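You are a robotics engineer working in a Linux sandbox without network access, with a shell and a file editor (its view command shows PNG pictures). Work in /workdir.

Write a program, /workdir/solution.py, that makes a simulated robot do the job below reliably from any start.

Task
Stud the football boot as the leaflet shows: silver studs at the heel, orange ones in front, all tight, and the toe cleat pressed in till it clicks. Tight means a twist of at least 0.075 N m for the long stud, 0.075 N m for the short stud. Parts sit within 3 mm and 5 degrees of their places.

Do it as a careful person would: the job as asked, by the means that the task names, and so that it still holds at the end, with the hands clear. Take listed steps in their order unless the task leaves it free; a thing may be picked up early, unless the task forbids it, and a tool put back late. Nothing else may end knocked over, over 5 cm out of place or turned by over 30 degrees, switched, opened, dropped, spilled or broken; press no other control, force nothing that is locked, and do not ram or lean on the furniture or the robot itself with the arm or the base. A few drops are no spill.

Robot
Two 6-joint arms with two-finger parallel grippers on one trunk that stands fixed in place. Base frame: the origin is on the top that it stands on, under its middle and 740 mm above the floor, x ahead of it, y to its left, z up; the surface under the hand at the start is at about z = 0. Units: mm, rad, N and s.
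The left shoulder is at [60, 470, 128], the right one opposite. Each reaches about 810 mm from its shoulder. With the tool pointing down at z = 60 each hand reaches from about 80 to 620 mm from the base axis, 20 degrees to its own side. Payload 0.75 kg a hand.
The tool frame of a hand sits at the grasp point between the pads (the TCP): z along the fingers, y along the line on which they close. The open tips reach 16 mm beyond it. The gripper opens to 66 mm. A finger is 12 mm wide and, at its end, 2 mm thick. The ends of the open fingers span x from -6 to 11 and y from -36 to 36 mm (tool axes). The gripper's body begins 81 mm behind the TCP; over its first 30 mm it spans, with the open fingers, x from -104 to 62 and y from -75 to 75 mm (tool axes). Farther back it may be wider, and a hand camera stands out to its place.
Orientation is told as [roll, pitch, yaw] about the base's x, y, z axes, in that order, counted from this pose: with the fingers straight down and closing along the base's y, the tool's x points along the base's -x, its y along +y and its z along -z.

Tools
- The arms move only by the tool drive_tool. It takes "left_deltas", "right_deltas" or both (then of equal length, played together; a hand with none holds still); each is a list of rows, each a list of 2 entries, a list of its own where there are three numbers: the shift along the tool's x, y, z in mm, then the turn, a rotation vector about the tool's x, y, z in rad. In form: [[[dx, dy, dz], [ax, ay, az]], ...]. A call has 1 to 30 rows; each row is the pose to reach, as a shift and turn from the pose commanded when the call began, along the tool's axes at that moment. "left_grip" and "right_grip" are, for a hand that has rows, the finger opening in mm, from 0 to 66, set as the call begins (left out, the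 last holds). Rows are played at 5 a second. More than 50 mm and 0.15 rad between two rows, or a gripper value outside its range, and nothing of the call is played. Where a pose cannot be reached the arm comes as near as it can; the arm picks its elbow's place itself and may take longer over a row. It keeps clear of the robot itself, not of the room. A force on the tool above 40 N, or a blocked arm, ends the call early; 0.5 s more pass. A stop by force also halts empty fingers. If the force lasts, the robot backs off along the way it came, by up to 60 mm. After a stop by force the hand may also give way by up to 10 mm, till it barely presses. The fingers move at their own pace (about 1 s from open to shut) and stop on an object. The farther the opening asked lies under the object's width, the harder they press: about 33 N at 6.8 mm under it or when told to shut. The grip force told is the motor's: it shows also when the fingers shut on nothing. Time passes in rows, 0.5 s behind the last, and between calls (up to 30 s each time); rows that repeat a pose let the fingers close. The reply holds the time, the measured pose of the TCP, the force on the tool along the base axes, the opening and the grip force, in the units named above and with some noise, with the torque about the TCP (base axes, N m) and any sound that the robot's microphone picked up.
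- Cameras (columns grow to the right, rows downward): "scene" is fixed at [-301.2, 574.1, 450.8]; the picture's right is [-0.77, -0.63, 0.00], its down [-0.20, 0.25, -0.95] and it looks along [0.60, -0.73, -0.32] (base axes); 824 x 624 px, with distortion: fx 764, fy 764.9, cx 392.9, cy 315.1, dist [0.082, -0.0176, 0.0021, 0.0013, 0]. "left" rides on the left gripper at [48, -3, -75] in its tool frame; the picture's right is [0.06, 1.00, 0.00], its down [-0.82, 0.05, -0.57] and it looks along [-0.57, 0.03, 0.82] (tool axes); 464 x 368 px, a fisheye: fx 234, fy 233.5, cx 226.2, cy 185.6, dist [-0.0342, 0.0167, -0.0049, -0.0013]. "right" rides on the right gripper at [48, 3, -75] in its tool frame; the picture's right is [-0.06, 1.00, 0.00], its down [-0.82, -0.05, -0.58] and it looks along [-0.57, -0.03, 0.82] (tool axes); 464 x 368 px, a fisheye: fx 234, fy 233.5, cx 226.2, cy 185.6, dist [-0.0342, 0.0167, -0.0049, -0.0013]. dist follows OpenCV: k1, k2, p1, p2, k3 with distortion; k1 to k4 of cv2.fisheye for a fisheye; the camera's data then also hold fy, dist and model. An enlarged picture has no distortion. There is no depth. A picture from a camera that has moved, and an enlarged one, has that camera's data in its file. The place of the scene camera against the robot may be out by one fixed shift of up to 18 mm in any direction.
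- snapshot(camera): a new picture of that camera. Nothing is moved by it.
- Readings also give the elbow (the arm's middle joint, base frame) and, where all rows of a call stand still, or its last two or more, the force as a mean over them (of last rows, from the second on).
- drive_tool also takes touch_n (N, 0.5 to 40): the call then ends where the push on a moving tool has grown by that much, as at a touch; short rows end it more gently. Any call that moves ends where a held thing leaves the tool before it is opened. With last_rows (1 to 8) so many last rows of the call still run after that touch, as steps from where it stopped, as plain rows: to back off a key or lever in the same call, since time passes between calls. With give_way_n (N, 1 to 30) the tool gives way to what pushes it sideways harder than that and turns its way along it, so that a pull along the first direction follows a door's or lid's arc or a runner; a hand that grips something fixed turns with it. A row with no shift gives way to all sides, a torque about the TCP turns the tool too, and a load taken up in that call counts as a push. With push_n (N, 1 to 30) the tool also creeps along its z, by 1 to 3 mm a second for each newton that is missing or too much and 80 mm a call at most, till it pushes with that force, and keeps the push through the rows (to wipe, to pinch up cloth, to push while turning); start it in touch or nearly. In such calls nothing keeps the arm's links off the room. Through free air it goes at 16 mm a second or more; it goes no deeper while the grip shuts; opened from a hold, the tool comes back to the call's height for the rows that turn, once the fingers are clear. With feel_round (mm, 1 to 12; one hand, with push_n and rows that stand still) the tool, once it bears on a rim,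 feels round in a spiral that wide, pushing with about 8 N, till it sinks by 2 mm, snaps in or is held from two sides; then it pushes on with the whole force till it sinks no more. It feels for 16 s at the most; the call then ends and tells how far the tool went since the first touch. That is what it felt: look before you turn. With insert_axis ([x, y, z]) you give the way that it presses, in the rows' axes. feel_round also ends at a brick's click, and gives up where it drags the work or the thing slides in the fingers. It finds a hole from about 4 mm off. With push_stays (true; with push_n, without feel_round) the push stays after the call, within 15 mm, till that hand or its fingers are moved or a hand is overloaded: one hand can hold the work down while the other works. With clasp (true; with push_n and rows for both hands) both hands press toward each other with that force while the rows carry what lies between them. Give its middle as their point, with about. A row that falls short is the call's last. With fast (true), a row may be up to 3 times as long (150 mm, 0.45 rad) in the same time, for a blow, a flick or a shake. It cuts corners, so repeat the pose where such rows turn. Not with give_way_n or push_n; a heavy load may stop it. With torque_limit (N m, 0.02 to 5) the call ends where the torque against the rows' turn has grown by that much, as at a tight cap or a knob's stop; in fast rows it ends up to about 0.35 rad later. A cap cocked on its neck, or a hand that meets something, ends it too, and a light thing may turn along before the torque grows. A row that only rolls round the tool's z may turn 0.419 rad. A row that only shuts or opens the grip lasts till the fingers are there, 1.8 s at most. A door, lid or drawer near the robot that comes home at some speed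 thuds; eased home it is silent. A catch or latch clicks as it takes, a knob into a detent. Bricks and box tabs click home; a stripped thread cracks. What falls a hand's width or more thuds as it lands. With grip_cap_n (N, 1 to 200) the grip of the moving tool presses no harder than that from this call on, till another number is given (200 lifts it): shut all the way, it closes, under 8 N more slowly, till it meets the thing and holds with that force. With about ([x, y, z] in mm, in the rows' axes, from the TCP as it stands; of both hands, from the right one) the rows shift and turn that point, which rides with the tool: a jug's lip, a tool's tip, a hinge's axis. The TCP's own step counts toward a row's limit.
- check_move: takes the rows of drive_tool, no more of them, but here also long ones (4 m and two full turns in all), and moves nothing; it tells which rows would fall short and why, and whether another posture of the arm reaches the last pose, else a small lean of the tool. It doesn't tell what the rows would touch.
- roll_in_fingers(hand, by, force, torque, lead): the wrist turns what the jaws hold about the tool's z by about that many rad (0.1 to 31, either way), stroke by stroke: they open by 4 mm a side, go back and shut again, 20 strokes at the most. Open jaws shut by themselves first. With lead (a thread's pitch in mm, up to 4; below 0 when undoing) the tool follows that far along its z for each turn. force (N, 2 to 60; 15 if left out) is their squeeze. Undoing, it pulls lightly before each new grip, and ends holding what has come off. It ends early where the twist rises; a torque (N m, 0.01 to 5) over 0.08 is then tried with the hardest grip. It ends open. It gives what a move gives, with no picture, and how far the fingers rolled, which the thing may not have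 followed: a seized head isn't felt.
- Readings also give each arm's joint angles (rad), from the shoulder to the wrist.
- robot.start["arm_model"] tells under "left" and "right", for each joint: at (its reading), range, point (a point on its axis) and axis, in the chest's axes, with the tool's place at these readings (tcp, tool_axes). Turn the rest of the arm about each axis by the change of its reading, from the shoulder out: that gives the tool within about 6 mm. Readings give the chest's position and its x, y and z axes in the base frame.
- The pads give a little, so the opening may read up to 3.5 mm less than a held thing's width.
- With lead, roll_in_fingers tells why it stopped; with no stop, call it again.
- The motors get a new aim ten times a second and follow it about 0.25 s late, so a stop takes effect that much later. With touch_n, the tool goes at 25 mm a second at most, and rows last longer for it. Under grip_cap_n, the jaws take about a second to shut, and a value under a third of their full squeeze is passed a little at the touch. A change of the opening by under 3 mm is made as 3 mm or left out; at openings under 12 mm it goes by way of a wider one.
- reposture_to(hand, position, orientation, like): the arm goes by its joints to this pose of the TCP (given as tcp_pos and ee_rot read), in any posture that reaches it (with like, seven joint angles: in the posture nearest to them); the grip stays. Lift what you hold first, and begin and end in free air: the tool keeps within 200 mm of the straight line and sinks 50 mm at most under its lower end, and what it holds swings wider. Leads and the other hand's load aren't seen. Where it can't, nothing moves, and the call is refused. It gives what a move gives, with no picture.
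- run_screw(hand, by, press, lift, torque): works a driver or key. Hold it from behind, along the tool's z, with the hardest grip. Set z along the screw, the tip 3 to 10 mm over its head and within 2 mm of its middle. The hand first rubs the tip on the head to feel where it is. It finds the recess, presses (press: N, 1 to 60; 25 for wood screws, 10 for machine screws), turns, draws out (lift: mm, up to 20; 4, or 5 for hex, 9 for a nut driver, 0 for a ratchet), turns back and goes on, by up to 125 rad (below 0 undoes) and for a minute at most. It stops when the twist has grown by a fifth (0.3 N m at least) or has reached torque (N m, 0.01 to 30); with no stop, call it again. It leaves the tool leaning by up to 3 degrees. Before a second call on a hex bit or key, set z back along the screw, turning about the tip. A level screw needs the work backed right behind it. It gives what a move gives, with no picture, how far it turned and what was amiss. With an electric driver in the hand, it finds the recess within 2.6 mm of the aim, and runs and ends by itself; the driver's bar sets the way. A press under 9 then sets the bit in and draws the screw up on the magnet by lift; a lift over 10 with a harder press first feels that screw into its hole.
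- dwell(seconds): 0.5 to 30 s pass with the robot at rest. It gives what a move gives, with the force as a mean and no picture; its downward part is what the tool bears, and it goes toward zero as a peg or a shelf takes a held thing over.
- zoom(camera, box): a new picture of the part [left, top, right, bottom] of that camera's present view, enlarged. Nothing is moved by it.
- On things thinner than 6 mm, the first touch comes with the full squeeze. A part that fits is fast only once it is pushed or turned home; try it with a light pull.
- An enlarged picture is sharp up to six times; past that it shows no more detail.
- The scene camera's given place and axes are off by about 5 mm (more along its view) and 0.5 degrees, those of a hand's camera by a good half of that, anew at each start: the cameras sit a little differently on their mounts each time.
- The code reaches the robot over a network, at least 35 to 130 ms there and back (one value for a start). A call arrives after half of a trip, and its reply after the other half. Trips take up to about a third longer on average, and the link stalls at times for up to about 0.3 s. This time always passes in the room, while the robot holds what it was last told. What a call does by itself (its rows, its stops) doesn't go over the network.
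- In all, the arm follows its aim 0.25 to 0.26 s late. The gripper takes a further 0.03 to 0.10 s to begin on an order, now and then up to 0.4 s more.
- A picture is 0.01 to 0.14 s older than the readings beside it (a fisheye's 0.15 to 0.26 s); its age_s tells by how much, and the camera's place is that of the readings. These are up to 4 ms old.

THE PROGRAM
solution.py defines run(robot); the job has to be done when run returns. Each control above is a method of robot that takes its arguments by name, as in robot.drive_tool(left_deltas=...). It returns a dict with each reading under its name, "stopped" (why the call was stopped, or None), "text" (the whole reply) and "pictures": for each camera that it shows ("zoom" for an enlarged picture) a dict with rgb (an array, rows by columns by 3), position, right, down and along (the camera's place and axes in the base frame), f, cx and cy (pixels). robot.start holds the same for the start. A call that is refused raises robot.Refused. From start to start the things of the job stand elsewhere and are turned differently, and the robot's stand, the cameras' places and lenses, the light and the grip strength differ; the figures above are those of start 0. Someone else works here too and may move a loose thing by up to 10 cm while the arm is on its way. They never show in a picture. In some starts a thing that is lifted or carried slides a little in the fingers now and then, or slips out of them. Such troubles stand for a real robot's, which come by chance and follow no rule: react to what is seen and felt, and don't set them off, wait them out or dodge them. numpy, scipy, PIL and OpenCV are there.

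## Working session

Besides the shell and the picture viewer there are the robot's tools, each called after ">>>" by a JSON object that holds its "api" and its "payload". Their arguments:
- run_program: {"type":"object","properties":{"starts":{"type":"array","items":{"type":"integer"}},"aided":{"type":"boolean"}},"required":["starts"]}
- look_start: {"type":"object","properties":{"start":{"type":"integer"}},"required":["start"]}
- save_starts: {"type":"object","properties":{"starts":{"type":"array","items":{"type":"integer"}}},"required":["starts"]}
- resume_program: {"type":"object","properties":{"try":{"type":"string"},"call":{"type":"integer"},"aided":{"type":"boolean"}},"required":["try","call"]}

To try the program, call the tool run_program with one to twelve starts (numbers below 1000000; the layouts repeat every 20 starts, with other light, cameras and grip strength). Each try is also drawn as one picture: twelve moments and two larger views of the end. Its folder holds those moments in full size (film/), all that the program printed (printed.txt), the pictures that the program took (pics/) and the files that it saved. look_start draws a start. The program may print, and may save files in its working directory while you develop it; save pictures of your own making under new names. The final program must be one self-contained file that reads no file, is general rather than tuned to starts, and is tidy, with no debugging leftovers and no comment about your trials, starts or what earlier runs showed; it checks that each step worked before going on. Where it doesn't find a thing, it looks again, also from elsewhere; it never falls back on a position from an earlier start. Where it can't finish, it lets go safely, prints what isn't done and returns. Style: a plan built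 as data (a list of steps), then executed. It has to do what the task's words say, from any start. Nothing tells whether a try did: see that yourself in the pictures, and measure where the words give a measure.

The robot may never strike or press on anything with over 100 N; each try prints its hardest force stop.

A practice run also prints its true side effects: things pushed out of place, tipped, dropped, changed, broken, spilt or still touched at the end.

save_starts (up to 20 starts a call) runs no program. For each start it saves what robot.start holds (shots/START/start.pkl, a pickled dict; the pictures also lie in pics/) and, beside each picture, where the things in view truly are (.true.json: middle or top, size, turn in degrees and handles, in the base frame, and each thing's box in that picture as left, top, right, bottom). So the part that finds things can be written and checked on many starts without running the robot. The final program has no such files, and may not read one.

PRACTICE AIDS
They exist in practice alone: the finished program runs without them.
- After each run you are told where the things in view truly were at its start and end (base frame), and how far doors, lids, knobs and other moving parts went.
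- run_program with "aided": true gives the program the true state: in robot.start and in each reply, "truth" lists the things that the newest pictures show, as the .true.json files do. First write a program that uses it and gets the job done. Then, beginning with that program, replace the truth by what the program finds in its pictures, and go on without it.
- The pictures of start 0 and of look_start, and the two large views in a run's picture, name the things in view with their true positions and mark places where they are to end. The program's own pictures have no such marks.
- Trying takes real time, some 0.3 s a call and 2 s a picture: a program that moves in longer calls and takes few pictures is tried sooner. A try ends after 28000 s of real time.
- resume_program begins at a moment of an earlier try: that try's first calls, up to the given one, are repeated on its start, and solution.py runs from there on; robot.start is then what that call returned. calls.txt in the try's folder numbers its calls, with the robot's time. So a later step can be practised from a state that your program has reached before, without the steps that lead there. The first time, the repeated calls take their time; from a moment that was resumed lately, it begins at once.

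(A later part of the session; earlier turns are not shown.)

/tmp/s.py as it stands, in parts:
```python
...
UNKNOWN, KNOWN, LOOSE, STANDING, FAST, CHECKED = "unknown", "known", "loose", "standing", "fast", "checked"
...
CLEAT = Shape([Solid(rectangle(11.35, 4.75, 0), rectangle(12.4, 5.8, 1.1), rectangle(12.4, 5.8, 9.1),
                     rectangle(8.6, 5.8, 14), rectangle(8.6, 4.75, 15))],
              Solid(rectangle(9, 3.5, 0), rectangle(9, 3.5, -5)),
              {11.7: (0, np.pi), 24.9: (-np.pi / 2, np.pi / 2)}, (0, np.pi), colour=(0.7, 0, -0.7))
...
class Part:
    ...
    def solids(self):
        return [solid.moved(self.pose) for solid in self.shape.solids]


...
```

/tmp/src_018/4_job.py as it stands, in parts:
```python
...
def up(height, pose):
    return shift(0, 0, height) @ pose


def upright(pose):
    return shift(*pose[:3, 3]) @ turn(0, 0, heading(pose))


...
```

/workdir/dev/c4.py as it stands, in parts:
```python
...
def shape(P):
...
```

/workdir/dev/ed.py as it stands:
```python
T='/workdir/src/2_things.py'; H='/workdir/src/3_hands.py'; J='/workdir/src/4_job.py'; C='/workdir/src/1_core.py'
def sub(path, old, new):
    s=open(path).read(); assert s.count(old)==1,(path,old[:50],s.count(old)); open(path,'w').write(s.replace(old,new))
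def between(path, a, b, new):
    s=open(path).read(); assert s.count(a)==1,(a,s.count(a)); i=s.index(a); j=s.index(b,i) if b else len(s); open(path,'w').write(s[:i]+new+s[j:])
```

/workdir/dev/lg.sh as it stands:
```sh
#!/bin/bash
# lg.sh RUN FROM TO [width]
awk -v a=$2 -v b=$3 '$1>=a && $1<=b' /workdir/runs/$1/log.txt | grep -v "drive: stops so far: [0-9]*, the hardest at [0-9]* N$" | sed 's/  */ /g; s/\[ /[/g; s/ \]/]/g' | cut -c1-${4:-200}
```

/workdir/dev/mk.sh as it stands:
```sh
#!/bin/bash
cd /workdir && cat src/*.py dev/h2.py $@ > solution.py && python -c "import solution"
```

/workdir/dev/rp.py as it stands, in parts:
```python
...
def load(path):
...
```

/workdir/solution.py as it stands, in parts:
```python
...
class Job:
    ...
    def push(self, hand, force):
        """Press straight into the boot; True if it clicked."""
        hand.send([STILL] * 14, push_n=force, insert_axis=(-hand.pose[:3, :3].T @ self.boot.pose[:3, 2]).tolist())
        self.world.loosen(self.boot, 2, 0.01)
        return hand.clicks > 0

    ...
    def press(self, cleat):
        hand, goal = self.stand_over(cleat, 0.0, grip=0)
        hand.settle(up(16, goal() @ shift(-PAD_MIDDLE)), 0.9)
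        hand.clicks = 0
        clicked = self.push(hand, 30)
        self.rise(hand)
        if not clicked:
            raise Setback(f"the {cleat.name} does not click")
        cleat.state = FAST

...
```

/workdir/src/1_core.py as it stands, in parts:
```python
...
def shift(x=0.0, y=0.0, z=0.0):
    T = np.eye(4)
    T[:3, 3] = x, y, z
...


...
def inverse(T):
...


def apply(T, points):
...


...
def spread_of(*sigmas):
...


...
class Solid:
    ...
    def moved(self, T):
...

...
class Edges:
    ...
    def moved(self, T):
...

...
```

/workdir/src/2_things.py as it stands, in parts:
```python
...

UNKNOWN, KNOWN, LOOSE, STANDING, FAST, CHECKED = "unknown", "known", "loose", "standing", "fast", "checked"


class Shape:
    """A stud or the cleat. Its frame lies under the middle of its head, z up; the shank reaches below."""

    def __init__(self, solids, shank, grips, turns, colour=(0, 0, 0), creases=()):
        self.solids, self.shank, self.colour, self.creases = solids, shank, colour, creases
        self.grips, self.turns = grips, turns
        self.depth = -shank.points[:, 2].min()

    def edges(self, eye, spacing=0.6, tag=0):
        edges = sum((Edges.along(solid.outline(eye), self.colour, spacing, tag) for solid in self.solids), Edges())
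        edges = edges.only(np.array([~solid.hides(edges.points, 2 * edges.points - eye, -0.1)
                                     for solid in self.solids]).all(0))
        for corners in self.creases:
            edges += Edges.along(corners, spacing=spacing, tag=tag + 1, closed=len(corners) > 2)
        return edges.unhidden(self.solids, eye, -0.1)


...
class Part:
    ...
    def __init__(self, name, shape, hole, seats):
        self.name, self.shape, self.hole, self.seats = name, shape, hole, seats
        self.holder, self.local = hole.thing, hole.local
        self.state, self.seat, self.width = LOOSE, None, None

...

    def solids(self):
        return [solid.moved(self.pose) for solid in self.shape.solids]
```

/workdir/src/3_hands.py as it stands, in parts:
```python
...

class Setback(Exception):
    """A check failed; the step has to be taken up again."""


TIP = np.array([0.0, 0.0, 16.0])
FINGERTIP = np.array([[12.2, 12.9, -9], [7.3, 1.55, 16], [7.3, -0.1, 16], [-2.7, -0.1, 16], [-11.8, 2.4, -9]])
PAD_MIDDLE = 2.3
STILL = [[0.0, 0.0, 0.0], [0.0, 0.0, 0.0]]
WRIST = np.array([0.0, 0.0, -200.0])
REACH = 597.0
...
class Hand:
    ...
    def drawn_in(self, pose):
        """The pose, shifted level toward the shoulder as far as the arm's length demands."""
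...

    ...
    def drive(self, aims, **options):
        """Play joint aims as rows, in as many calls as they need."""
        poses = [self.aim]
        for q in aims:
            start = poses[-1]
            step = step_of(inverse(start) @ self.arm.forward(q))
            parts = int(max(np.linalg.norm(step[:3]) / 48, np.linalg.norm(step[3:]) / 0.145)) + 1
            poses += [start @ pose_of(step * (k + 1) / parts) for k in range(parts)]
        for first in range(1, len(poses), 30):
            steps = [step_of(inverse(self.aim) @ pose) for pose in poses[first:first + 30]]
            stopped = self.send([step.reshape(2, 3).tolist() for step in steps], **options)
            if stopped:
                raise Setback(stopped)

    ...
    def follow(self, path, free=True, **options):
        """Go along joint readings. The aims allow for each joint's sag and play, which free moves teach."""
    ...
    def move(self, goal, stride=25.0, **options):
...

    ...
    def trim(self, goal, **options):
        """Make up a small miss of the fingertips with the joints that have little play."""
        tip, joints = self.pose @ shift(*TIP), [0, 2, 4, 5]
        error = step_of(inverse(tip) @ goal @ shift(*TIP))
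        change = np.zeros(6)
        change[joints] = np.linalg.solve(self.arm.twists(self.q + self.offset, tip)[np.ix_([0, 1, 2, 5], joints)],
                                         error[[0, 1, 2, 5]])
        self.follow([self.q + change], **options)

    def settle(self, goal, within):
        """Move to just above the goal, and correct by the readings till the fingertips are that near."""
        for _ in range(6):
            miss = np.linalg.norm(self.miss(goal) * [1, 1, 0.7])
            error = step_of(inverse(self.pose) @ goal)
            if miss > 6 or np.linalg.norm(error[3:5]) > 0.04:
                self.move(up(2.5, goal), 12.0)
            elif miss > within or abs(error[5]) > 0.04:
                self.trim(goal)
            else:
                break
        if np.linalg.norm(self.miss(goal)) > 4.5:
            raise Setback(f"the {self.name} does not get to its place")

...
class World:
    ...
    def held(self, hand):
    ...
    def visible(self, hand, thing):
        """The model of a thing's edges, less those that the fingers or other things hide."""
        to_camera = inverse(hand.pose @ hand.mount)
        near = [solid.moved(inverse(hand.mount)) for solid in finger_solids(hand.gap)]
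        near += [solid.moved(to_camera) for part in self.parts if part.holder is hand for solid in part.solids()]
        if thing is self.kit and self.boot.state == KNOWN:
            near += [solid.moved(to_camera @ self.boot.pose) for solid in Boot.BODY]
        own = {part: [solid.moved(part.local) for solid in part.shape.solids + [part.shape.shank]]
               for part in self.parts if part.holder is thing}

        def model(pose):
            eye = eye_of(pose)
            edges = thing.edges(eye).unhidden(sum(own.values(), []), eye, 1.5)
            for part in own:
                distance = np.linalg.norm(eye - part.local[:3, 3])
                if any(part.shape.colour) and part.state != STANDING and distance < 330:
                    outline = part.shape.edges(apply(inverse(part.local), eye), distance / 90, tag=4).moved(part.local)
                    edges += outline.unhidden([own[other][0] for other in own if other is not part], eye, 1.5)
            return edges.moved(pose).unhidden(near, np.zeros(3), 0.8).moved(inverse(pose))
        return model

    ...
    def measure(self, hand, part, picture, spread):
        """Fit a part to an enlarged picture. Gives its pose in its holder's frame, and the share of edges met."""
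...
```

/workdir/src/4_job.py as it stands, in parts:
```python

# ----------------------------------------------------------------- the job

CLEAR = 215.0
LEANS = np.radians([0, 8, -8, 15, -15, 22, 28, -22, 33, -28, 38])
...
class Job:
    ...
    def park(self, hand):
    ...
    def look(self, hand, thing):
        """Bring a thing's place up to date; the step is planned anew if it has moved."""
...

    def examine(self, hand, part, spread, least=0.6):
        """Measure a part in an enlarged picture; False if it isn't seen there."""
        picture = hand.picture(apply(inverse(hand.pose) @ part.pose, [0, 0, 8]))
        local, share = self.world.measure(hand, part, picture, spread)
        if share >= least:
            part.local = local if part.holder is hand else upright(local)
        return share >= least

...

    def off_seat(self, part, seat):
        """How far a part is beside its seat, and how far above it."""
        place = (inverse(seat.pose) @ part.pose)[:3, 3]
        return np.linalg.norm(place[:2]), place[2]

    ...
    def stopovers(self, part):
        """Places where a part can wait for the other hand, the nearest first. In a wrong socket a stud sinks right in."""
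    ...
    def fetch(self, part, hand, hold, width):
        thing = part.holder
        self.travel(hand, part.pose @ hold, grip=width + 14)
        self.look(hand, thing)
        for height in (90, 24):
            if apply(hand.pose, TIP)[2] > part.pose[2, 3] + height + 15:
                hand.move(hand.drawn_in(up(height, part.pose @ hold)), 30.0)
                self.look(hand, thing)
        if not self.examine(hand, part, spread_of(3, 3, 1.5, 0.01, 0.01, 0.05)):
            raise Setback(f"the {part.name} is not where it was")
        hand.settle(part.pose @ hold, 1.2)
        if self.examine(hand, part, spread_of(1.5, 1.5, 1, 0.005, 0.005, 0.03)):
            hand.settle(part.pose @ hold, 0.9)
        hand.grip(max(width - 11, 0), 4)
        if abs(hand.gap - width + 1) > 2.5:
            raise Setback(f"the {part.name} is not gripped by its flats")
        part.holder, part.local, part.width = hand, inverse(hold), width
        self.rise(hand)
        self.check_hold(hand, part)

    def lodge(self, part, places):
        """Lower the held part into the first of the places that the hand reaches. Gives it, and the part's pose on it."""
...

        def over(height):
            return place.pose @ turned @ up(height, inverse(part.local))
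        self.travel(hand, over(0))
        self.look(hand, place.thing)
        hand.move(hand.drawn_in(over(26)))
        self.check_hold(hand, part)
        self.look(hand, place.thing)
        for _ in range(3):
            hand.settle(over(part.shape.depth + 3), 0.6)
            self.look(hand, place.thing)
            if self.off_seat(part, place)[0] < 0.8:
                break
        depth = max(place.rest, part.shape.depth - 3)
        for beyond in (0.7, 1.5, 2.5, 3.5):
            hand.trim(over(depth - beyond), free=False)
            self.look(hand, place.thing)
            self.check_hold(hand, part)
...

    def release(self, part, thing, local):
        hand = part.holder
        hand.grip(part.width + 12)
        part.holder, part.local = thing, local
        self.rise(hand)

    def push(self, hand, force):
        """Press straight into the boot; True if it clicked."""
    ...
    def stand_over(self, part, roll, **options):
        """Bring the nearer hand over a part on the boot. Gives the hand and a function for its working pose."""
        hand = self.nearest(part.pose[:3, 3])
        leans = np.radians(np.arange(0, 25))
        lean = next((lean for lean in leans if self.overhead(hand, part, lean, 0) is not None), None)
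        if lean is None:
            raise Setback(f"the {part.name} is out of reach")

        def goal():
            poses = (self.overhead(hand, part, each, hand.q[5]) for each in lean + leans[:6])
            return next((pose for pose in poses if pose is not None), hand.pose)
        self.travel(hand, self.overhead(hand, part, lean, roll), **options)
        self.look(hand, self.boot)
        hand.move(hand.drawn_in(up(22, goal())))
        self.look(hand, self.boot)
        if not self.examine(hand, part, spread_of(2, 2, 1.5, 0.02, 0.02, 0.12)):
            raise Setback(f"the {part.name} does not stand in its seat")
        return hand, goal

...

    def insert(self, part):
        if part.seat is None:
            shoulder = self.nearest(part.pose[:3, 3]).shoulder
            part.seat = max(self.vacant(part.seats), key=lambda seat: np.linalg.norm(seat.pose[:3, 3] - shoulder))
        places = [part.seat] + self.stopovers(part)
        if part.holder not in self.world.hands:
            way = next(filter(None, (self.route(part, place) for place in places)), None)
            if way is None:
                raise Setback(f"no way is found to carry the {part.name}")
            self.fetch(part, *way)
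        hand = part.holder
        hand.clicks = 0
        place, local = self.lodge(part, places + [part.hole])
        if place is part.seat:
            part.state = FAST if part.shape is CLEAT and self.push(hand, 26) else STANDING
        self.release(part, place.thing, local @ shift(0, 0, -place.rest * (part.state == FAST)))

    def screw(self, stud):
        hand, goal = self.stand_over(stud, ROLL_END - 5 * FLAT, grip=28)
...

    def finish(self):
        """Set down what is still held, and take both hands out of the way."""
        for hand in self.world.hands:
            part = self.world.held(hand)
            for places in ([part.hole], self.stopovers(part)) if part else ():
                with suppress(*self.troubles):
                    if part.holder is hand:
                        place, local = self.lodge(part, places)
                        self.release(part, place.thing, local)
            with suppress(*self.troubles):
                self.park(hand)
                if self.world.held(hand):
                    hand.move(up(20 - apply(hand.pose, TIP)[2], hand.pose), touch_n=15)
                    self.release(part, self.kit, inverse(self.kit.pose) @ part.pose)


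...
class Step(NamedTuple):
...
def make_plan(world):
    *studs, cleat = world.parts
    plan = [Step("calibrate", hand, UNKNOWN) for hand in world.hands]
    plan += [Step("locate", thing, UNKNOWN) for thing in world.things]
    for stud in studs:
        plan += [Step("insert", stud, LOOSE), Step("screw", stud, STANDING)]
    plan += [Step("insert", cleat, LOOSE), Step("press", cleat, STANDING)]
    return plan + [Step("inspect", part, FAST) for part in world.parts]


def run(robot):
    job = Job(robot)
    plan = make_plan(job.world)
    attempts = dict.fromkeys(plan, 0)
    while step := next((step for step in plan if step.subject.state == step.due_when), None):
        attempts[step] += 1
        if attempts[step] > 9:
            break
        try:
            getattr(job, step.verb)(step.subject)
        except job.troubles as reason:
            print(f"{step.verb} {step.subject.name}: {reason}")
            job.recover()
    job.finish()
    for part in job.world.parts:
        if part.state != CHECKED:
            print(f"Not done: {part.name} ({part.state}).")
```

>>> {"api": "run_program", "payload": {"starts": [102,105]}}

```text
start 102: the program ran to its end; ended at 1084 s after 738 calls; force stops 0; side effects: none; picture: runs/021_start102/film.png
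truly, at the start (base frame, mm): mounted football boot middle [259.0, 72.0, 85.0], turned -95.0 degrees; long stud middle [300.0, 243.0, 25.0], turned -89.0 degrees; long stud middle [240.0, 241.0, 25.0], turned -89.0 degrees; short stud middle [323.0, -177.0, 23.0], turned -89.0 degrees; short stud middle [268.0, -178.0, 23.0], turned -89.0 degrees; short stud middle [324.0, -232.0, 23.0], turned -89.0 degrees; short stud middle [269.0, -233.0, 23.0], turned -89.0 degrees; toe cleat middle [214.0, -207.0, 24.0], turned -89.0 degrees; stud kit board middle [274.0, 27.0, 10.0], turned -89.0 degrees; stud leaflet middle [570.0, 25.0, 133.0], turned -90.0 degrees
truly, at the end (base frame, mm): mounted football boot middle [260.0, 71.0, 85.0], turned -95.0 degrees; long stud middle [248.0, 169.0, 168.0], turned 69.0 degrees; long stud middle [289.0, 165.0, 168.0], turned 39.0 degrees; short stud middle [219.0, 3.0, 166.0], turned 144.0 degrees; short stud middle [281.0, -2.0, 166.0], turned -6.0 degrees; short stud middle [227.0, 52.0, 166.0], turned -156.0 degrees; short stud middle [289.0, 47.0, 166.0], turned -80.0 degrees; toe cleat middle [244.0, -39.0, 164.0], turned -95.0 degrees
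 738 1083.6 END real 1645.67

start 105: the program ran to its end; ended at 996 s after 593 calls; force stops 2, the hardest at 40 N; side effects: none; picture: runs/021_start105/film.png
truly, at the start (base frame, mm): mounted football boot middle [194.0, 45.0, 85.0], turned 85.0 degrees; long stud middle [244.0, 227.0, 25.0], turned -88.0 degrees; long stud middle [184.0, 225.0, 25.0], turned -88.0 degrees; short stud middle [272.0, -192.0, 23.0], turned -88.0 degrees; short stud middle [217.0, -194.0, 23.0], turned -88.0 degrees; short stud middle [274.0, -247.0, 23.0], turned -88.0 degrees; short stud middle [219.0, -249.0, 23.0], turned -88.0 degrees; toe cleat middle [163.0, -223.0, 24.0], turned -88.0 degrees; stud kit board middle [221.0, 11.0, 10.0], turned -88.0 degrees; stud leaflet middle [520.0, 26.0, 133.0], turned -92.0 degrees
truly, at the end (base frame, mm): mounted football boot middle [144.0, 55.0, 85.0], turned 103.0 degrees; long stud middle [144.0, -44.0, 168.0], turned -62.0 degrees; long stud middle [185.0, -35.0, 168.0], turned -63.0 degrees; short stud middle [109.0, 69.0, 171.0], turned 19.0 degrees; short stud middle [169.0, 83.0, 166.0], turned 147.0 degrees; short stud middle [101.0, 118.0, 166.0], turned -78.0 degrees; short stud middle [161.0, 132.0, 166.0], turned 147.0 degrees; toe cleat middle [163.0, -223.0, 24.0], turned -88.0 degrees; stud kit board middle [221.0, 11.0, 10.0], turned -88.0 degrees; stud leaflet middle [520.0, 26.0, 133.0], turned -92.0 degrees
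insert orange stud: stopped in row 3 (right hand): the force on the tool passed its limit at 40 N (the readings are from after the stop); the commanded pose is now the measured one
insert orange stud: stopped in row 3 (right hand): the force on the tool passed its limit at 40 N (the readings are from after the stop); the commanded pose is now the measured one
insert orange stud: the boot has moved
insert orange stud: the orange stud is not between the fingers
part)
                                     ~~~~~~~~~~~~~~~~~~~~^^^^^^^^^^^^
  File "solution.py", line 921, in clearance
    if part is not but and part.holder not in self.hands for solid in part.solids()]
                                                                      ~~~~~~~~~~~^^
  File "solution.py", line 536, in solids
    return [solid.moved(self.pose) for solid in self.shape.solids]
                        ^^^^^^^^^
  File "solution.py", line 533, in pose
    return self.holder.pose @ self.local
           ^^^^^^^^^^^^^^^^
AttributeError: 'NoneType' object has no attribute 'pose'

 593  996.4 END real 1531.60
```

```bash
cd /workdir; grep -n "SETBACK" runs/021_start105/log.txt | cut -c1-120; dev/lg.sh 021_start105 555 593 220 | grep -v renew | head -70
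```

```text
552: 579  974.1 !! SETBACK stopped in row 3 (right hand): the force on the tool passed its limit at 40 N (the readings a
558: 585  984.6 !! SETBACK stopped in row 3 (right hand): the force on the tool passed its limit at 40 N (the readings a
569: 589  989.5 !! SETBACK the boot has moved
574: 592  994.4 !! SETBACK the orange stud is not between the fingers
 555 942.1 track r kit board True share 0.95 n 228 step [-0.79 1.06 0.64] pose [218.43 14.29 -0.1 1.85 0.02]
 556 942.1 measure orange stud share 1.00 step [-0.2 -0.32 -0.08 0.01 -0. 0.04] local [44.8 -205.32 19.92 0.04 0.01] in tool [-6.06 1.91 42.32] []
 558 945.3 trim r [0.1 0.05 0.31] sag [4.99 16.32 -2.02 6.35 8.24 0.68] fr [1.03 0.98 1.5 1.11 1.5 1.46]
 558 945.3 settle r [0.1 0.05 0.31]
 559 945.3 measure orange stud share 1.00 step [-0.02 0.26 0.32 -0.04 -0.01 0.03] local [44.78 -205.07 20.24 0.07 0.04] in tool [1.02 -0.17 18.55] []
 559 945.3 settle r [0.13 -0.21 -0.01]
 560 947.3 grip (5.0, 4) q7 -1.80 F [0.9, -0.9, -0.4] T [0.15, -0.08, 0.06] gap 14.80 31.10
 562 950.2 measure orange stud share 0.99 step [0.1 -0.02 0.04 -0.36 0.06 -0.16] local [1.24 0.02 18.57 0.16 15.07] in tool [1.24 0.02 18.57] []
 562 950.2 LODGE orange stud 
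 565 961.0 track r boot True share 0.94 n 327 step [-0.34 -0.86 1.54] pose [193.93 49.93 164.07 85.32 0.37]
 567 962.6 measure orange stud share 1.00 step [-0.01 -0.01 -0.02 -0.06 0.03 -0.] local [1.22 0.03 18.59 0.17 15.1] in tool [1.22 0.03 18.59] []
 568 962.6 track r boot True share 0.95 n 350 step [-0.43 -0.33 0.2] pose [193.82 49.88 164.1 85.24 0.34]
 570 965.4 trim r [-0.95 0.64 0.16] sag [-0.82 41.82 -24.97 1.21 13.7 3.77] fr [1.26 1.02 1.32 1.04 1.14 1.5]
 571 966.6 trim r [-0.71 -0.4 -0.52] sag [-0.57 41.63 -24.16 1.53 13.85 4.83] fr [1.31 1.02 1.32 1.04 1.13 1.5]
 572 967.8 trim r [-0.17 -0.53 -5.13] sag [-0.51 41.83 -18.8 1.53 10.13 3.29] fr [1.33 1.02 1.5 1.04 0.77 1.24]
 573 969.0 trim r [-2.91 -0.55 -4.14] sag [1.26 41.3 -13.36 1.45 7.02 4.76] fr [1.33 1.02 1.5 1.04 1.07 0.98]
 574 970.2 trim r [0.28 -0.23 3.11] sag [0.85 41.25 -16.83 1.94 10.23 3.63] fr [1.24 1.02 1.31 1.04 0.76 0.79]
 574 970.2 settle r [0.28 -0.23 3.11]
 575 970.2 track r boot True share 0.94 n 330 step [-1. 2.8 0.03] pose [193.36 49.71 164.14 85.52 0.37]
 575 970.2 off_seat [3.75 13.26]
 576 971.6 trim r [0.13 -0.61 -0.03] sag [0.88 41.05 -16.62 1.41 10.91 4.7] fr [1.23 1.02 1.3 1.04 0.76 0.97]
 577 972.9 trim r [0.14 -0.41 0.18] sag [0.7 41.3 -17.38 1.49 12.25 3.78] fr [1.23 1.02 1.3 1.04 0.89 0.81]
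 577 972.9 settle r [0.14 -0.41 0.18]
 578 972.9 track r boot True share 0.91 n 332 step [-0.13 -0.2 0.41] pose [193.34 49.6 164.16 85.55 0.36]
 578 972.9 off_seat [0.28 9.8]
 579 974.1 drive: stopped in row 3 (right hand): the force on the tool passed its limit at 40 N (the readings are from after the stop)
 579 974.1 !! SETBACK stopped in row 3 (right hand): the force on the tool passed its limit at 40 N (the readings are from after the stop); the commanded pose is now the measured one
 579 974.1 RECOVER
 582 979.0 INSERT orange stud
 582 979.0 LODGE orange stud 
 585 984.6 drive: stopped in row 3 (right hand): the force on the tool passed its limit at 40 N (the readings are from after the stop)
 585 984.6 !! SETBACK stopped in row 3 (right hand): the force on the tool passed its limit at 40 N (the readings are from after the stop); the commanded pose is now the measured one
 585 984.6 RECOVER
 587 987.6 INSERT orange stud
 587 987.6 LODGE orange stud 
 589 989.5 track r boot False share 0.26 n 400 step [11.84 8.91 2.82] pose [193.34 49.6 164.16 85.55 0.36]
 589 989.5 track r boot False share 0.29 n 388 step [16.65 3.05 -3.16] pose [193.34 49.6 164.16 85.55 0.36]
 589 989.5 find r boot True pose [144.51 58.72 164.58 102.18 0.61]
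 589 989.5 !! SETBACK the boot has moved
 589 989.5 RECOVER
 589 989.5 INSERT orange stud
 589 989.5 LODGE orange stud 
 591 992.5 track r boot True share 0.90 n 388 step [-0.17 -0.05 -0.71] pose [144.11 58.87 164.58 102.27 0.45]
 592 994.4 !! SETBACK the orange stud is not between the fingers
 592 994.4 RECOVER
 593 996.4 INSERT toe cleat
 593 996.4 off_seat [235.51 -135.46]
 593 996.4 off_seat [235.51 -135.46]
 593 996.4 off_seat [260.16 -135.46]
 593 996.4 off_seat [260.16 -135.46]
 593 996.4 Traceback (most recent call last):
 593 996.4 END real 1531.60
```

View /workdir/runs/021_start105/film.png

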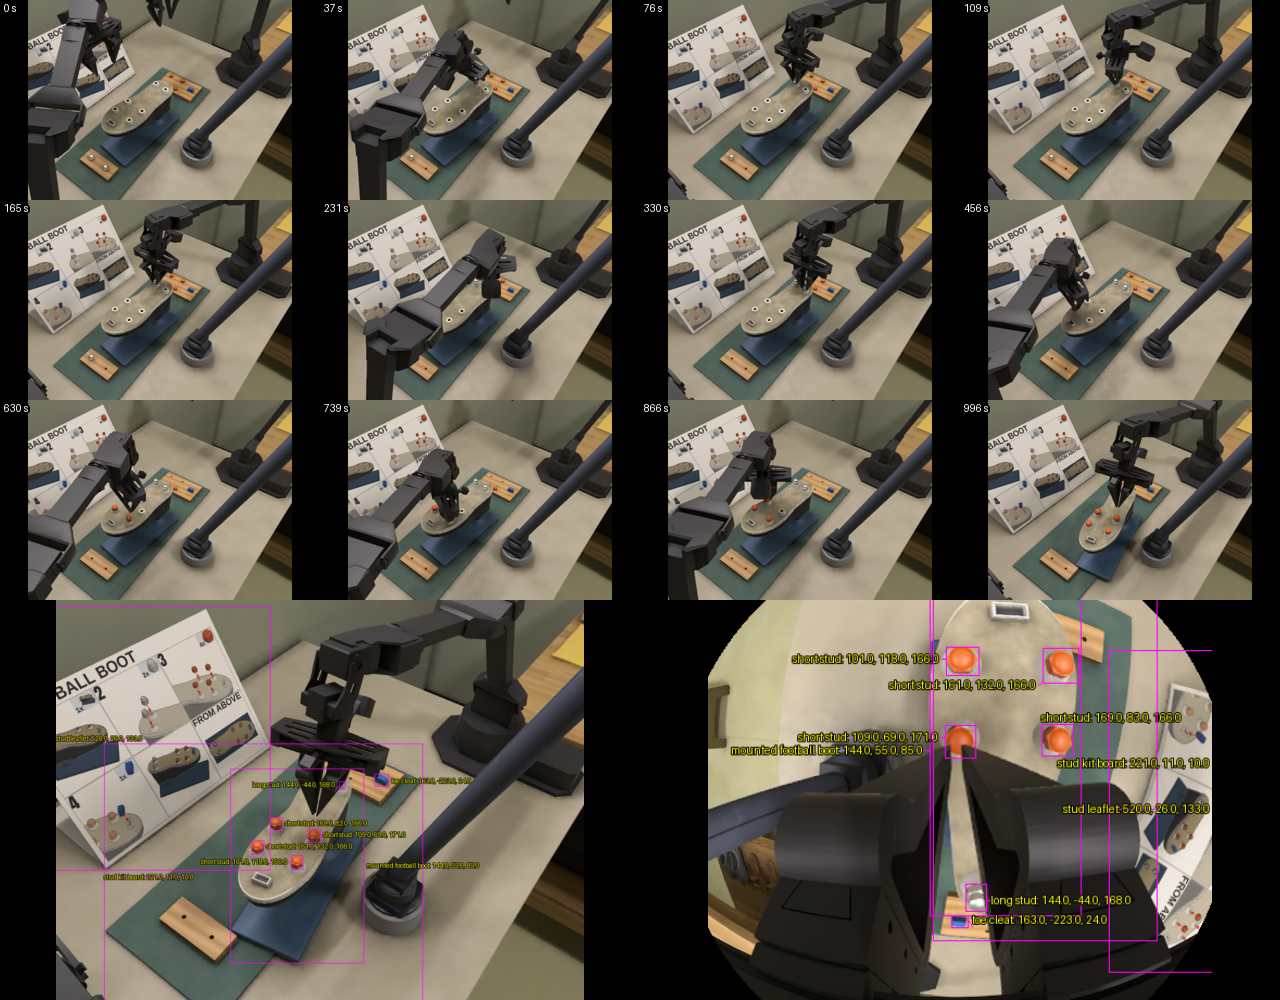

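```bash
cd /workdir && cat > dev/cl.py <<'E'
import pickle,numpy as np,sys
np.set_printoptions(precision=3,suppress=True,linewidth=220)
log,_=pickle.load(open(f'runs/{sys.argv[1]}/log.pkl','rb'))
for i in range(int(sys.argv[2]),int(sys.argv[3])+1):
    n,k,r=log[i]
    s=k.get('hand') or ('left' if 'left_deltas' in k else 'right')
    if n in('snapshot','zoom'): continue
    rows=np.array(k.get(s+'_deltas',[[0]*6])).reshape(-1,6)
    print(i,n[:5],s[0],len(rows),'first',rows[0,:3].round(1),'last',rows[-1].round(2),{a:b for a,b in k.items() if 'deltas' not in a and a not in('like','hand')})
    if 'refused' in r: print('   ',r); continue
    print('     ',r[s+'_tcp_pos'],r[s+'_ee_rot'],'F',r[s+'_wrist_force'],'gap',r[s+'_finger_gap'],'q',r[s+'_joint angles'],(r.get('stopped') or '')[:50],r.get('heard',''))
E
python dev/cl.py 021_start105 566 592 | cut -c1-230
```

```text
566 drive r 3 first [-8.8 -2.1  6.2] last [-8.73 -1.52 14.86 -0.01  0.   -0.01] {}
      [168.4, 71.4, 202.9] [0.078, 0.234, -1.433] F [1.1, 4.5, 2.4] gap 14.8 q [1.374, 0.545, 0.0, 0.883, 0.002, 1.466, 2.815]  
569 drive r 3 first [-3.8 -0.8  2.9] last [-3.63 -1.18 12.02  0.    0.   -0.  ] {}
      [167.5, 70.5, 190.1] [0.076, 0.234, -1.433] F [-0.3, -4.1, -3.6] gap 14.8 q [1.374, 0.532, 0.0, 0.946, 0.003, 1.417, 2.815]  
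570 drive r 3 first [-0.9  1.3  1.6] last [-0.52  0.19  1.61  0.   -0.   -0.  ] {}
      [167.5, 70.9, 190.2] [0.078, 0.236, -1.433] F [1.6, 7.6, 2.8] gap 14.8 q [1.374, 0.532, 0.0, 0.946, 0.003, 1.414, 2.815]  
571 drive r 3 first [-1.7  1.3 -0. ] last [-0.26  0.29 -0.01 -0.   -0.   -0.  ] {}
      [167.8, 69.9, 189.5] [0.076, 0.232, -1.433] F [1.0, 2.9, -0.6] gap 14.8 q [1.372, 0.532, 0.0, 0.949, 0.003, 1.417, 2.813]  
572 drive r 3 first [ 3.1  2.8 -3.3] last [ 0.12  0.27 -0.12 -0.    0.   -0.  ] {}
      [168.3, 69.8, 184.9] [0.077, 0.229, -1.426] F [2.8, 12.7, 4.3] gap 14.8 q [1.372, 0.531, 0.0, 0.965, 0.005, 1.403, 2.805]  
573 drive r 3 first [ 2.7  1.  -5.3] last [ 0.54  0.22 -1.7  -0.    0.    0.  ] {}
      [165.6, 69.8, 185.9] [0.075, 0.229, -1.43] F [2.5, 10.6, 2.3] gap 14.8 q [1.377, 0.531, 0.0, 0.962, 0.003, 1.407, 2.812]  
574 drive r 3 first [ 1.7  3.1 -4.9] last [ 0.32  1.11 -1.33 -0.    0.    0.  ] {}
      [168.8, 70.0, 193.1] [0.078, 0.236, -1.428] F [1.8, 7.7, 3.0] gap 14.8 q [1.37, 0.531, 0.0, 0.939, 0.005, 1.422, 2.806]  
576 drive r 3 first [-2.8 -5.6  3.9] last [-0.69 -3.48  0.8   0.   -0.01 -0.02] {}
      [165.4, 68.7, 189.9] [0.077, 0.225, -1.417] F [1.2, 4.8, 1.2] gap 14.8 q [1.377, 0.531, 0.0, 0.949, 0.003, 1.424, 2.801]  
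577 drive r 3 first [0.9 0.2 0. ] last [ 0.23 -0.04  0.02 -0.    0.   -0.  ] {}
      [165.4, 68.9, 190.1] [0.078, 0.225, -1.412] F [0.2, 3.9, 0.4] gap 14.8 q [1.377, 0.531, 0.0, 0.949, 0.003, 1.422, 2.798]  
579 drive r 3 first [-3.1 -1.   8.3] last [-1.31 -0.39  5.23  0.   -0.   -0.  ] {}
      [165.6, 68.8, 184.9] [0.075, 0.225, -1.415] F [-0.4, -4.2, -3.9] gap 14.8 q [1.375, 0.529, 0.0, 0.97, 0.007, 1.405, 2.798] stopped in row 3 (right hand): the force on the to 
580 drive r 7 first [  2.5   1.6 -15.1] last [  9.86   4.11 -60.35  -0.02   0.03   0.02] {}
      [168.1, 67.4, 217.7] [0.072, 0.197, -1.431] F [3.0, 13.0, -10.4] gap 14.8 q [1.374, 0.579, 0.0, 0.768, -0.003, 1.583, 2.81]  
581 repos r 1 first [0 0 0] last [0 0 0 0 0 0] {'position': [168.0997850825476, 67.39982541568435, 217.7001741890212], 'orientation': [0.07199992928430543, 0.19700007880101733, -1.4310001298947548]}
      [155.2, 71.4, 209.9] [0.053, 0.192, -1.414] F [-5.4, 5.8, -2.7] gap 14.8 q [1.391, 0.593, 0.0, 0.768, 0.014, 1.581, 2.81]  
582 drive r 7 first [  6.1 -11.4  -7.2] last [  7.56 -10.86 -28.31   0.01   0.03  -0.01] {}
      [153.1, 72.3, 209.2] [0.04, 0.157, -1.419] F [0.9, 15.4, -6.9] gap 14.8 q [1.396, 0.642, 0.0, 0.679, 0.012, 1.658, 2.819]  
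583 drive r 7 first [-1.3 -1.7 18.1] last [ 1.15 -1.48 -6.94  0.01 -0.02  0.01] {}
      [152.9, 73.0, 210.0] [0.029, 0.121, -1.428] F [0.7, 10.6, -11.7] gap 14.8 q [1.398, 0.709, 0.0, 0.555, 0.01, 1.754, 2.827]  
584 drive r 8 first [-2.4 -0.9 -8.5] last [-7.24 -2.64 -7.93  0.01 -0.02  0.  ] {}
      [145.2, 69.3, 209.0] [0.01, 0.099, -1.421] F [-1.0, 17.1, -9.9] gap 14.7 q [1.407, 0.705, 0.0, 0.56, 0.021, 1.777, 2.831]  
585 drive r 5 first [  2.8   8.3 -13.2] last [ 2.15 17.   -6.24 -0.06  0.12  0.01] {}
      [148.6, 75.0, 211.1] [0.026, 0.152, -1.419] F [-0.4, -8.6, -2.5] gap 4.1 q [1.401, 0.672, 0.0, 0.62, 0.024, 1.696, 2.827] stopped in row 3 (right hand): the force on the to 
586 drive r 8 first [ -1.6   0.7 -29.2] last [ -4.25   0.88 -56.25  -0.03   0.07   0.01] {}
      [147.5, 65.2, 260.1] [0.04, 0.21, -1.426] F [-0.3, 5.4, 2.1] gap 4.5 q [1.4, 0.635, 0.0, 0.522, 0.028, 1.773, 2.836]  
587 repos r 1 first [0 0 0] last [0 0 0 0 0 0] {'position': [147.49967753495818, 65.19903806866148, 260.09985502073584], 'orientation': [0.04000039671731648, 0.2099999584703527, -1.425999664016921]}
      [147.4, 65.3, 256.4] [0.037, 0.199, -1.426] F [0.2, 2.0, 2.8] gap 4.5 q [1.4, 0.642, 0.0, 0.52, 0.028, 1.778, 2.836]  
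588 drive r 6 first [ -4.5   9.2 -32.6] last [-5.54 19.84 -6.9  -0.06  0.09  0.01] {}
      [168.8, 63.2, 249.8] [0.094, 0.267, -1.433] F [-1.9, -6.5, -5.5] gap 4.5 q [1.37, 0.517, 0.0, 0.777, -0.002, 1.564, 2.813]  
590 drive r 4 first [  3.7 -27.4   0.2] last [  8.04 -54.18   4.09   0.02   0.01  -0.03] {}
      [114.5, 67.9, 240.2] [0.079, 0.265, -1.405] F [1.1, 12.3, 5.2] gap 4.5 q [1.473, 0.49, 0.0, 0.853, -0.007, 1.522, 2.885]  
592 drive r 5 first [-3.5 -1.7  6.2] last [-6.16 -2.66 25.98  0.   -0.01 -0.01] {}
      [111.2, 67.9, 210.2] [0.078, 0.248, -1.389] F [0.4, 10.1, 1.2] gap 4.5 q [1.48, 0.48, 0.0, 0.969, -0.01, 1.433, 2.878]  
```

```bash
cd /workdir && PYTHONPATH=dev python - <<'E'
from ed import *
sub(H,'''TIP = np.array([0.0, 0.0, 16.0])''','''class Stopped(Setback):
    """Something kept the hand from getting to its goal."""


TIP = np.array([0.0, 0.0, 16.0])''')
sub(H,'''                raise Setback(stopped)''','''                raise Stopped(stopped)''')
sub(H,'''raise Setback(f"the {self.name} does not get to its place")''','''raise Stopped(f"the {self.name} does not get to its place")''')
sub(H,'''        self.follow([self.q + change], **options)''','''        rows = int(np.linalg.norm(error[:3]) / 2.5) + 1
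        self.follow([self.q + change * (k + 1) / rows for k in range(rows)], **options)''')
sub(H,'''               for part in self.parts if part.holder is thing}''','''               for part in self.parts if part.holder is thing and part.state not in (UNKNOWN, LOST)}''')
sub(T,'''UNKNOWN, KNOWN, LOOSE, STANDING, FAST, CHECKED = "unknown", "known", "loose", "standing", "fast", "checked"''',
'''UNKNOWN, KNOWN, LOST = "not located", "located", "not found"
LOOSE, STANDING, FAST, CHECKED = "not put in", "not fastened", "fastened but not checked", "done"''')
sub(T,'''    def solids(self):
        return [solid.moved(self.pose) for solid in self.shape.solids]''','''    def solids(self):
        return [solid.moved(self.pose) for solid in self.shape.solids]

    def lose(self, how):
        self.holder, self.local, self.state = self.hole.thing, self.hole.local, UNKNOWN
        return Setback(f"the {self.name} {how}")''')
sub(H,'''class Setback(Exception):
    """A check failed; the step has to be taken up again."""


class Stopped(Setback):
    """Something kept the hand from getting to its goal."""


''','')
sub(T,'''class Shape:''','''class Setback(Exception):
    """A check failed; the step has to be taken up again."""


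class Stopped(Setback):
    """Something kept the hand from getting to its goal."""


class Shape:''')
between(J,'    def examine(self','    def off_seat','''    def examine(self, hand, part, spread):
        """Measure a part in an enlarged picture; False if it isn't seen there."""
        picture = hand.picture(apply(inverse(hand.pose) @ part.pose, [0, 0, 8]))
        for widening, least in ((1, 0.6), (6, 0.7)):
            local, share = self.world.measure(hand, part, picture, spread * widening)
            if share >= least:
                part.local = local if part.holder is hand else upright(local)
                return True
        return False

    def check_hold(self, hand, part):
        """Make sure that the part is between the fingers, and measure how it sits there."""
        axes = block_diag(part.local[:3, :3], part.local[:3, :3])
        if hand.gap < part.width - 4.5:
            raise part.lose("is not between the fingers")
        if not self.examine(hand, part, axes.T @ spread_of(1.5, 0.4, 1.5, 0.01, 0.06, 0.01) @ axes):
            raise Setback(f"the {part.name} is not seen well between the fingers")

''')
sub(J,'''            raise Setback(f"the {part.name} is not where it was")
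        hand.settle''','''            raise part.lose("is not where it was")
        hand.settle''')
between(J,'''        for _ in range(3):
            hand.settle(over(part''','    def release','''        if not self.sink(part, place, over):
            raise Setback(f"the {part.name} has not gone into its place")
        return place, place.local @ turned @ shift(0, 0, place.rest)

    def sink(self, part, place, over):
        """Line the held part up and lower it. True once it is in, or if its place won't give it back."""
        hand, depth = part.holder, max(place.rest, part.shape.depth - 3)

        def try_height(height):
            with suppress(Stopped):
                hand.trim(over(height), free=False)
            self.look(hand, place.thing)
            self.check_hold(hand, part)
            return self.off_seat(part, place)
        for _ in range(3):
            with suppress(Stopped):
                hand.settle(over(part.shape.depth + 3), 0.6)
            self.look(hand, place.thing)
            beside, above = self.off_seat(part, place)
            if beside < 0.8 or above < depth + 0.7:
                break
        for beyond in (0.7, 1.5, 2.5, 3.5):
            if beside > 1.8 or above > depth + 12:
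                return False
            beside, above = try_height(depth - beyond)
            if beside < 1.8 and above < depth + 0.7:
                return True
        return beside < 1.8 and all(try_height(depth + lift)[1] < depth + 2.2 for lift in (4, 6, 8, 10))

''')
sub(J,'''        """Bring the nearer hand over a part on the boot. Gives''','''        """Bring the nearer hand over a part and measure it. Gives''')
sub(J,'''        self.look(hand, self.boot)
        hand.move(hand.drawn_in(up(22, goal())))
        self.look(hand, self.boot)
        if not self.examine(hand, part, spread_of(2, 2, 1.5, 0.02, 0.02, 0.12)):
            raise Setback(f"the {part.name} does not stand in its seat")''','''        self.look(hand, part.holder)
        hand.move(hand.drawn_in(up(22, goal())))
        self.look(hand, part.holder)
        if not self.examine(hand, part, spread_of(2, 2, 1.5, 0.02, 0.02, 0.15)):
            raise part.lose("does not stand in its place")''')
sub(J,'''    def insert(self, part):''','''    def seek(self, part):
        """Look for a part wherever it could stand."""
        for roll in (0.0, 2.0):
            for place in filter(None, [part.seat, part.hole, part.stopover]):
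                part.holder, part.local = place.thing, up(place.rest, place.local)
                with suppress(Setback):
                    self.stand_over(part, roll, grip=40)
                    part.state = STANDING if place is part.seat else LOOSE
                    return
                if place.thing.state == UNKNOWN:
                    return
        part.state = LOST

    def insert(self, part):''')
sub(T,"self.state, self.seat, self.width = LOOSE, None, None","self.state, self.seat, self.stopover, self.width = LOOSE, None, None, None")
sub(J,'''            part.state = FAST if part.shape is CLEAT and self.push(hand, 26) else STANDING
''','''            part.state = FAST if part.shape is CLEAT and self.push(hand, 26) else STANDING
        elif place is not part.hole:
            part.stopover = place
''')
between(J,'    def finish(self):','\n\n# -------','''    def finish(self):
        """Set down what is still held, and take both hands out of the way."""
        for hand in self.world.hands:
            if part := self.world.held(hand):
                with suppress(*self.troubles):
                    place, local = self.lodge(part, [part.hole] + self.stopovers(part))
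                    self.release(part, place.thing, local)
            with suppress(*self.troubles):
                self.park(hand)
                if self.world.held(hand):
                    with suppress(Stopped):
                        hand.move(up(20 - apply(hand.pose, TIP)[2], hand.pose), touch_n=15)
                    self.release(part, self.kit, inverse(self.kit.pose) @ part.pose)
''')
sub(J,'''    for stud in studs:
        plan += [Step("insert", stud, LOOSE)''','''    plan += [Step("seek", part, UNKNOWN) for part in world.parts]
    for stud in studs:
        plan += [Step("insert", stud, LOOSE)''')
sub(J,'print(f"Not done: {part.name} ({part.state}).")','print(f"Not done: one {part.name} is {part.state}.")')
E
dev/mk.sh; sed -n '/def insert/,/def screw/p' src/4_job.py
```

```text
    def insert(self, part):
        if part.seat is None:
            shoulder = self.nearest(part.pose[:3, 3]).shoulder
            part.seat = max(self.vacant(part.seats), key=lambda seat: np.linalg.norm(seat.pose[:3, 3] - shoulder))
        places = [part.seat] + self.stopovers(part)
        if part.holder not in self.world.hands:
            way = next(filter(None, (self.route(part, place) for place in places)), None)
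            if way is None:
                raise Setback(f"no way is found to carry the {part.name}")
            self.fetch(part, *way)
        hand = part.holder
        hand.clicks = 0
        place, local = self.lodge(part, places + [part.hole])
        if place is part.seat:
            part.state = FAST if part.shape is CLEAT and self.push(hand, 26) else STANDING
        elif place is not part.hole:
            part.stopover = place
        self.release(part, place.thing, local @ shift(0, 0, -place.rest * (part.state == FAST)))

    def screw(self, stud):
```

```bash
cd /workdir && cat runs/02[01]_*/log.txt | grep -o "heard: [a-z ,]*" | sort | uniq -c; PYTHONPATH=dev python - <<'E'
from ed import *
sub(J,'''        hand = part.holder
        hand.clicks = 0
        place, local''','''        hand = part.holder
        for each in self.world.hands:
            each.clicks = 0
        place, local''')
sub(J,'''        hand.clicks = 0
        clicked =''','''        clicked =''')
sub(J,'''True if it clicked."""''','''True if a click was heard since the part came there."""''')
sub(J,'''        return hand.clicks > 0''','''        return any(each.clicks for each in self.world.hands)''')
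E
dev/mk.sh; python -m pyflakes solution.py 2>/dev/null | head
```

```text
      6 heard: snap
      1 heard: thud
```

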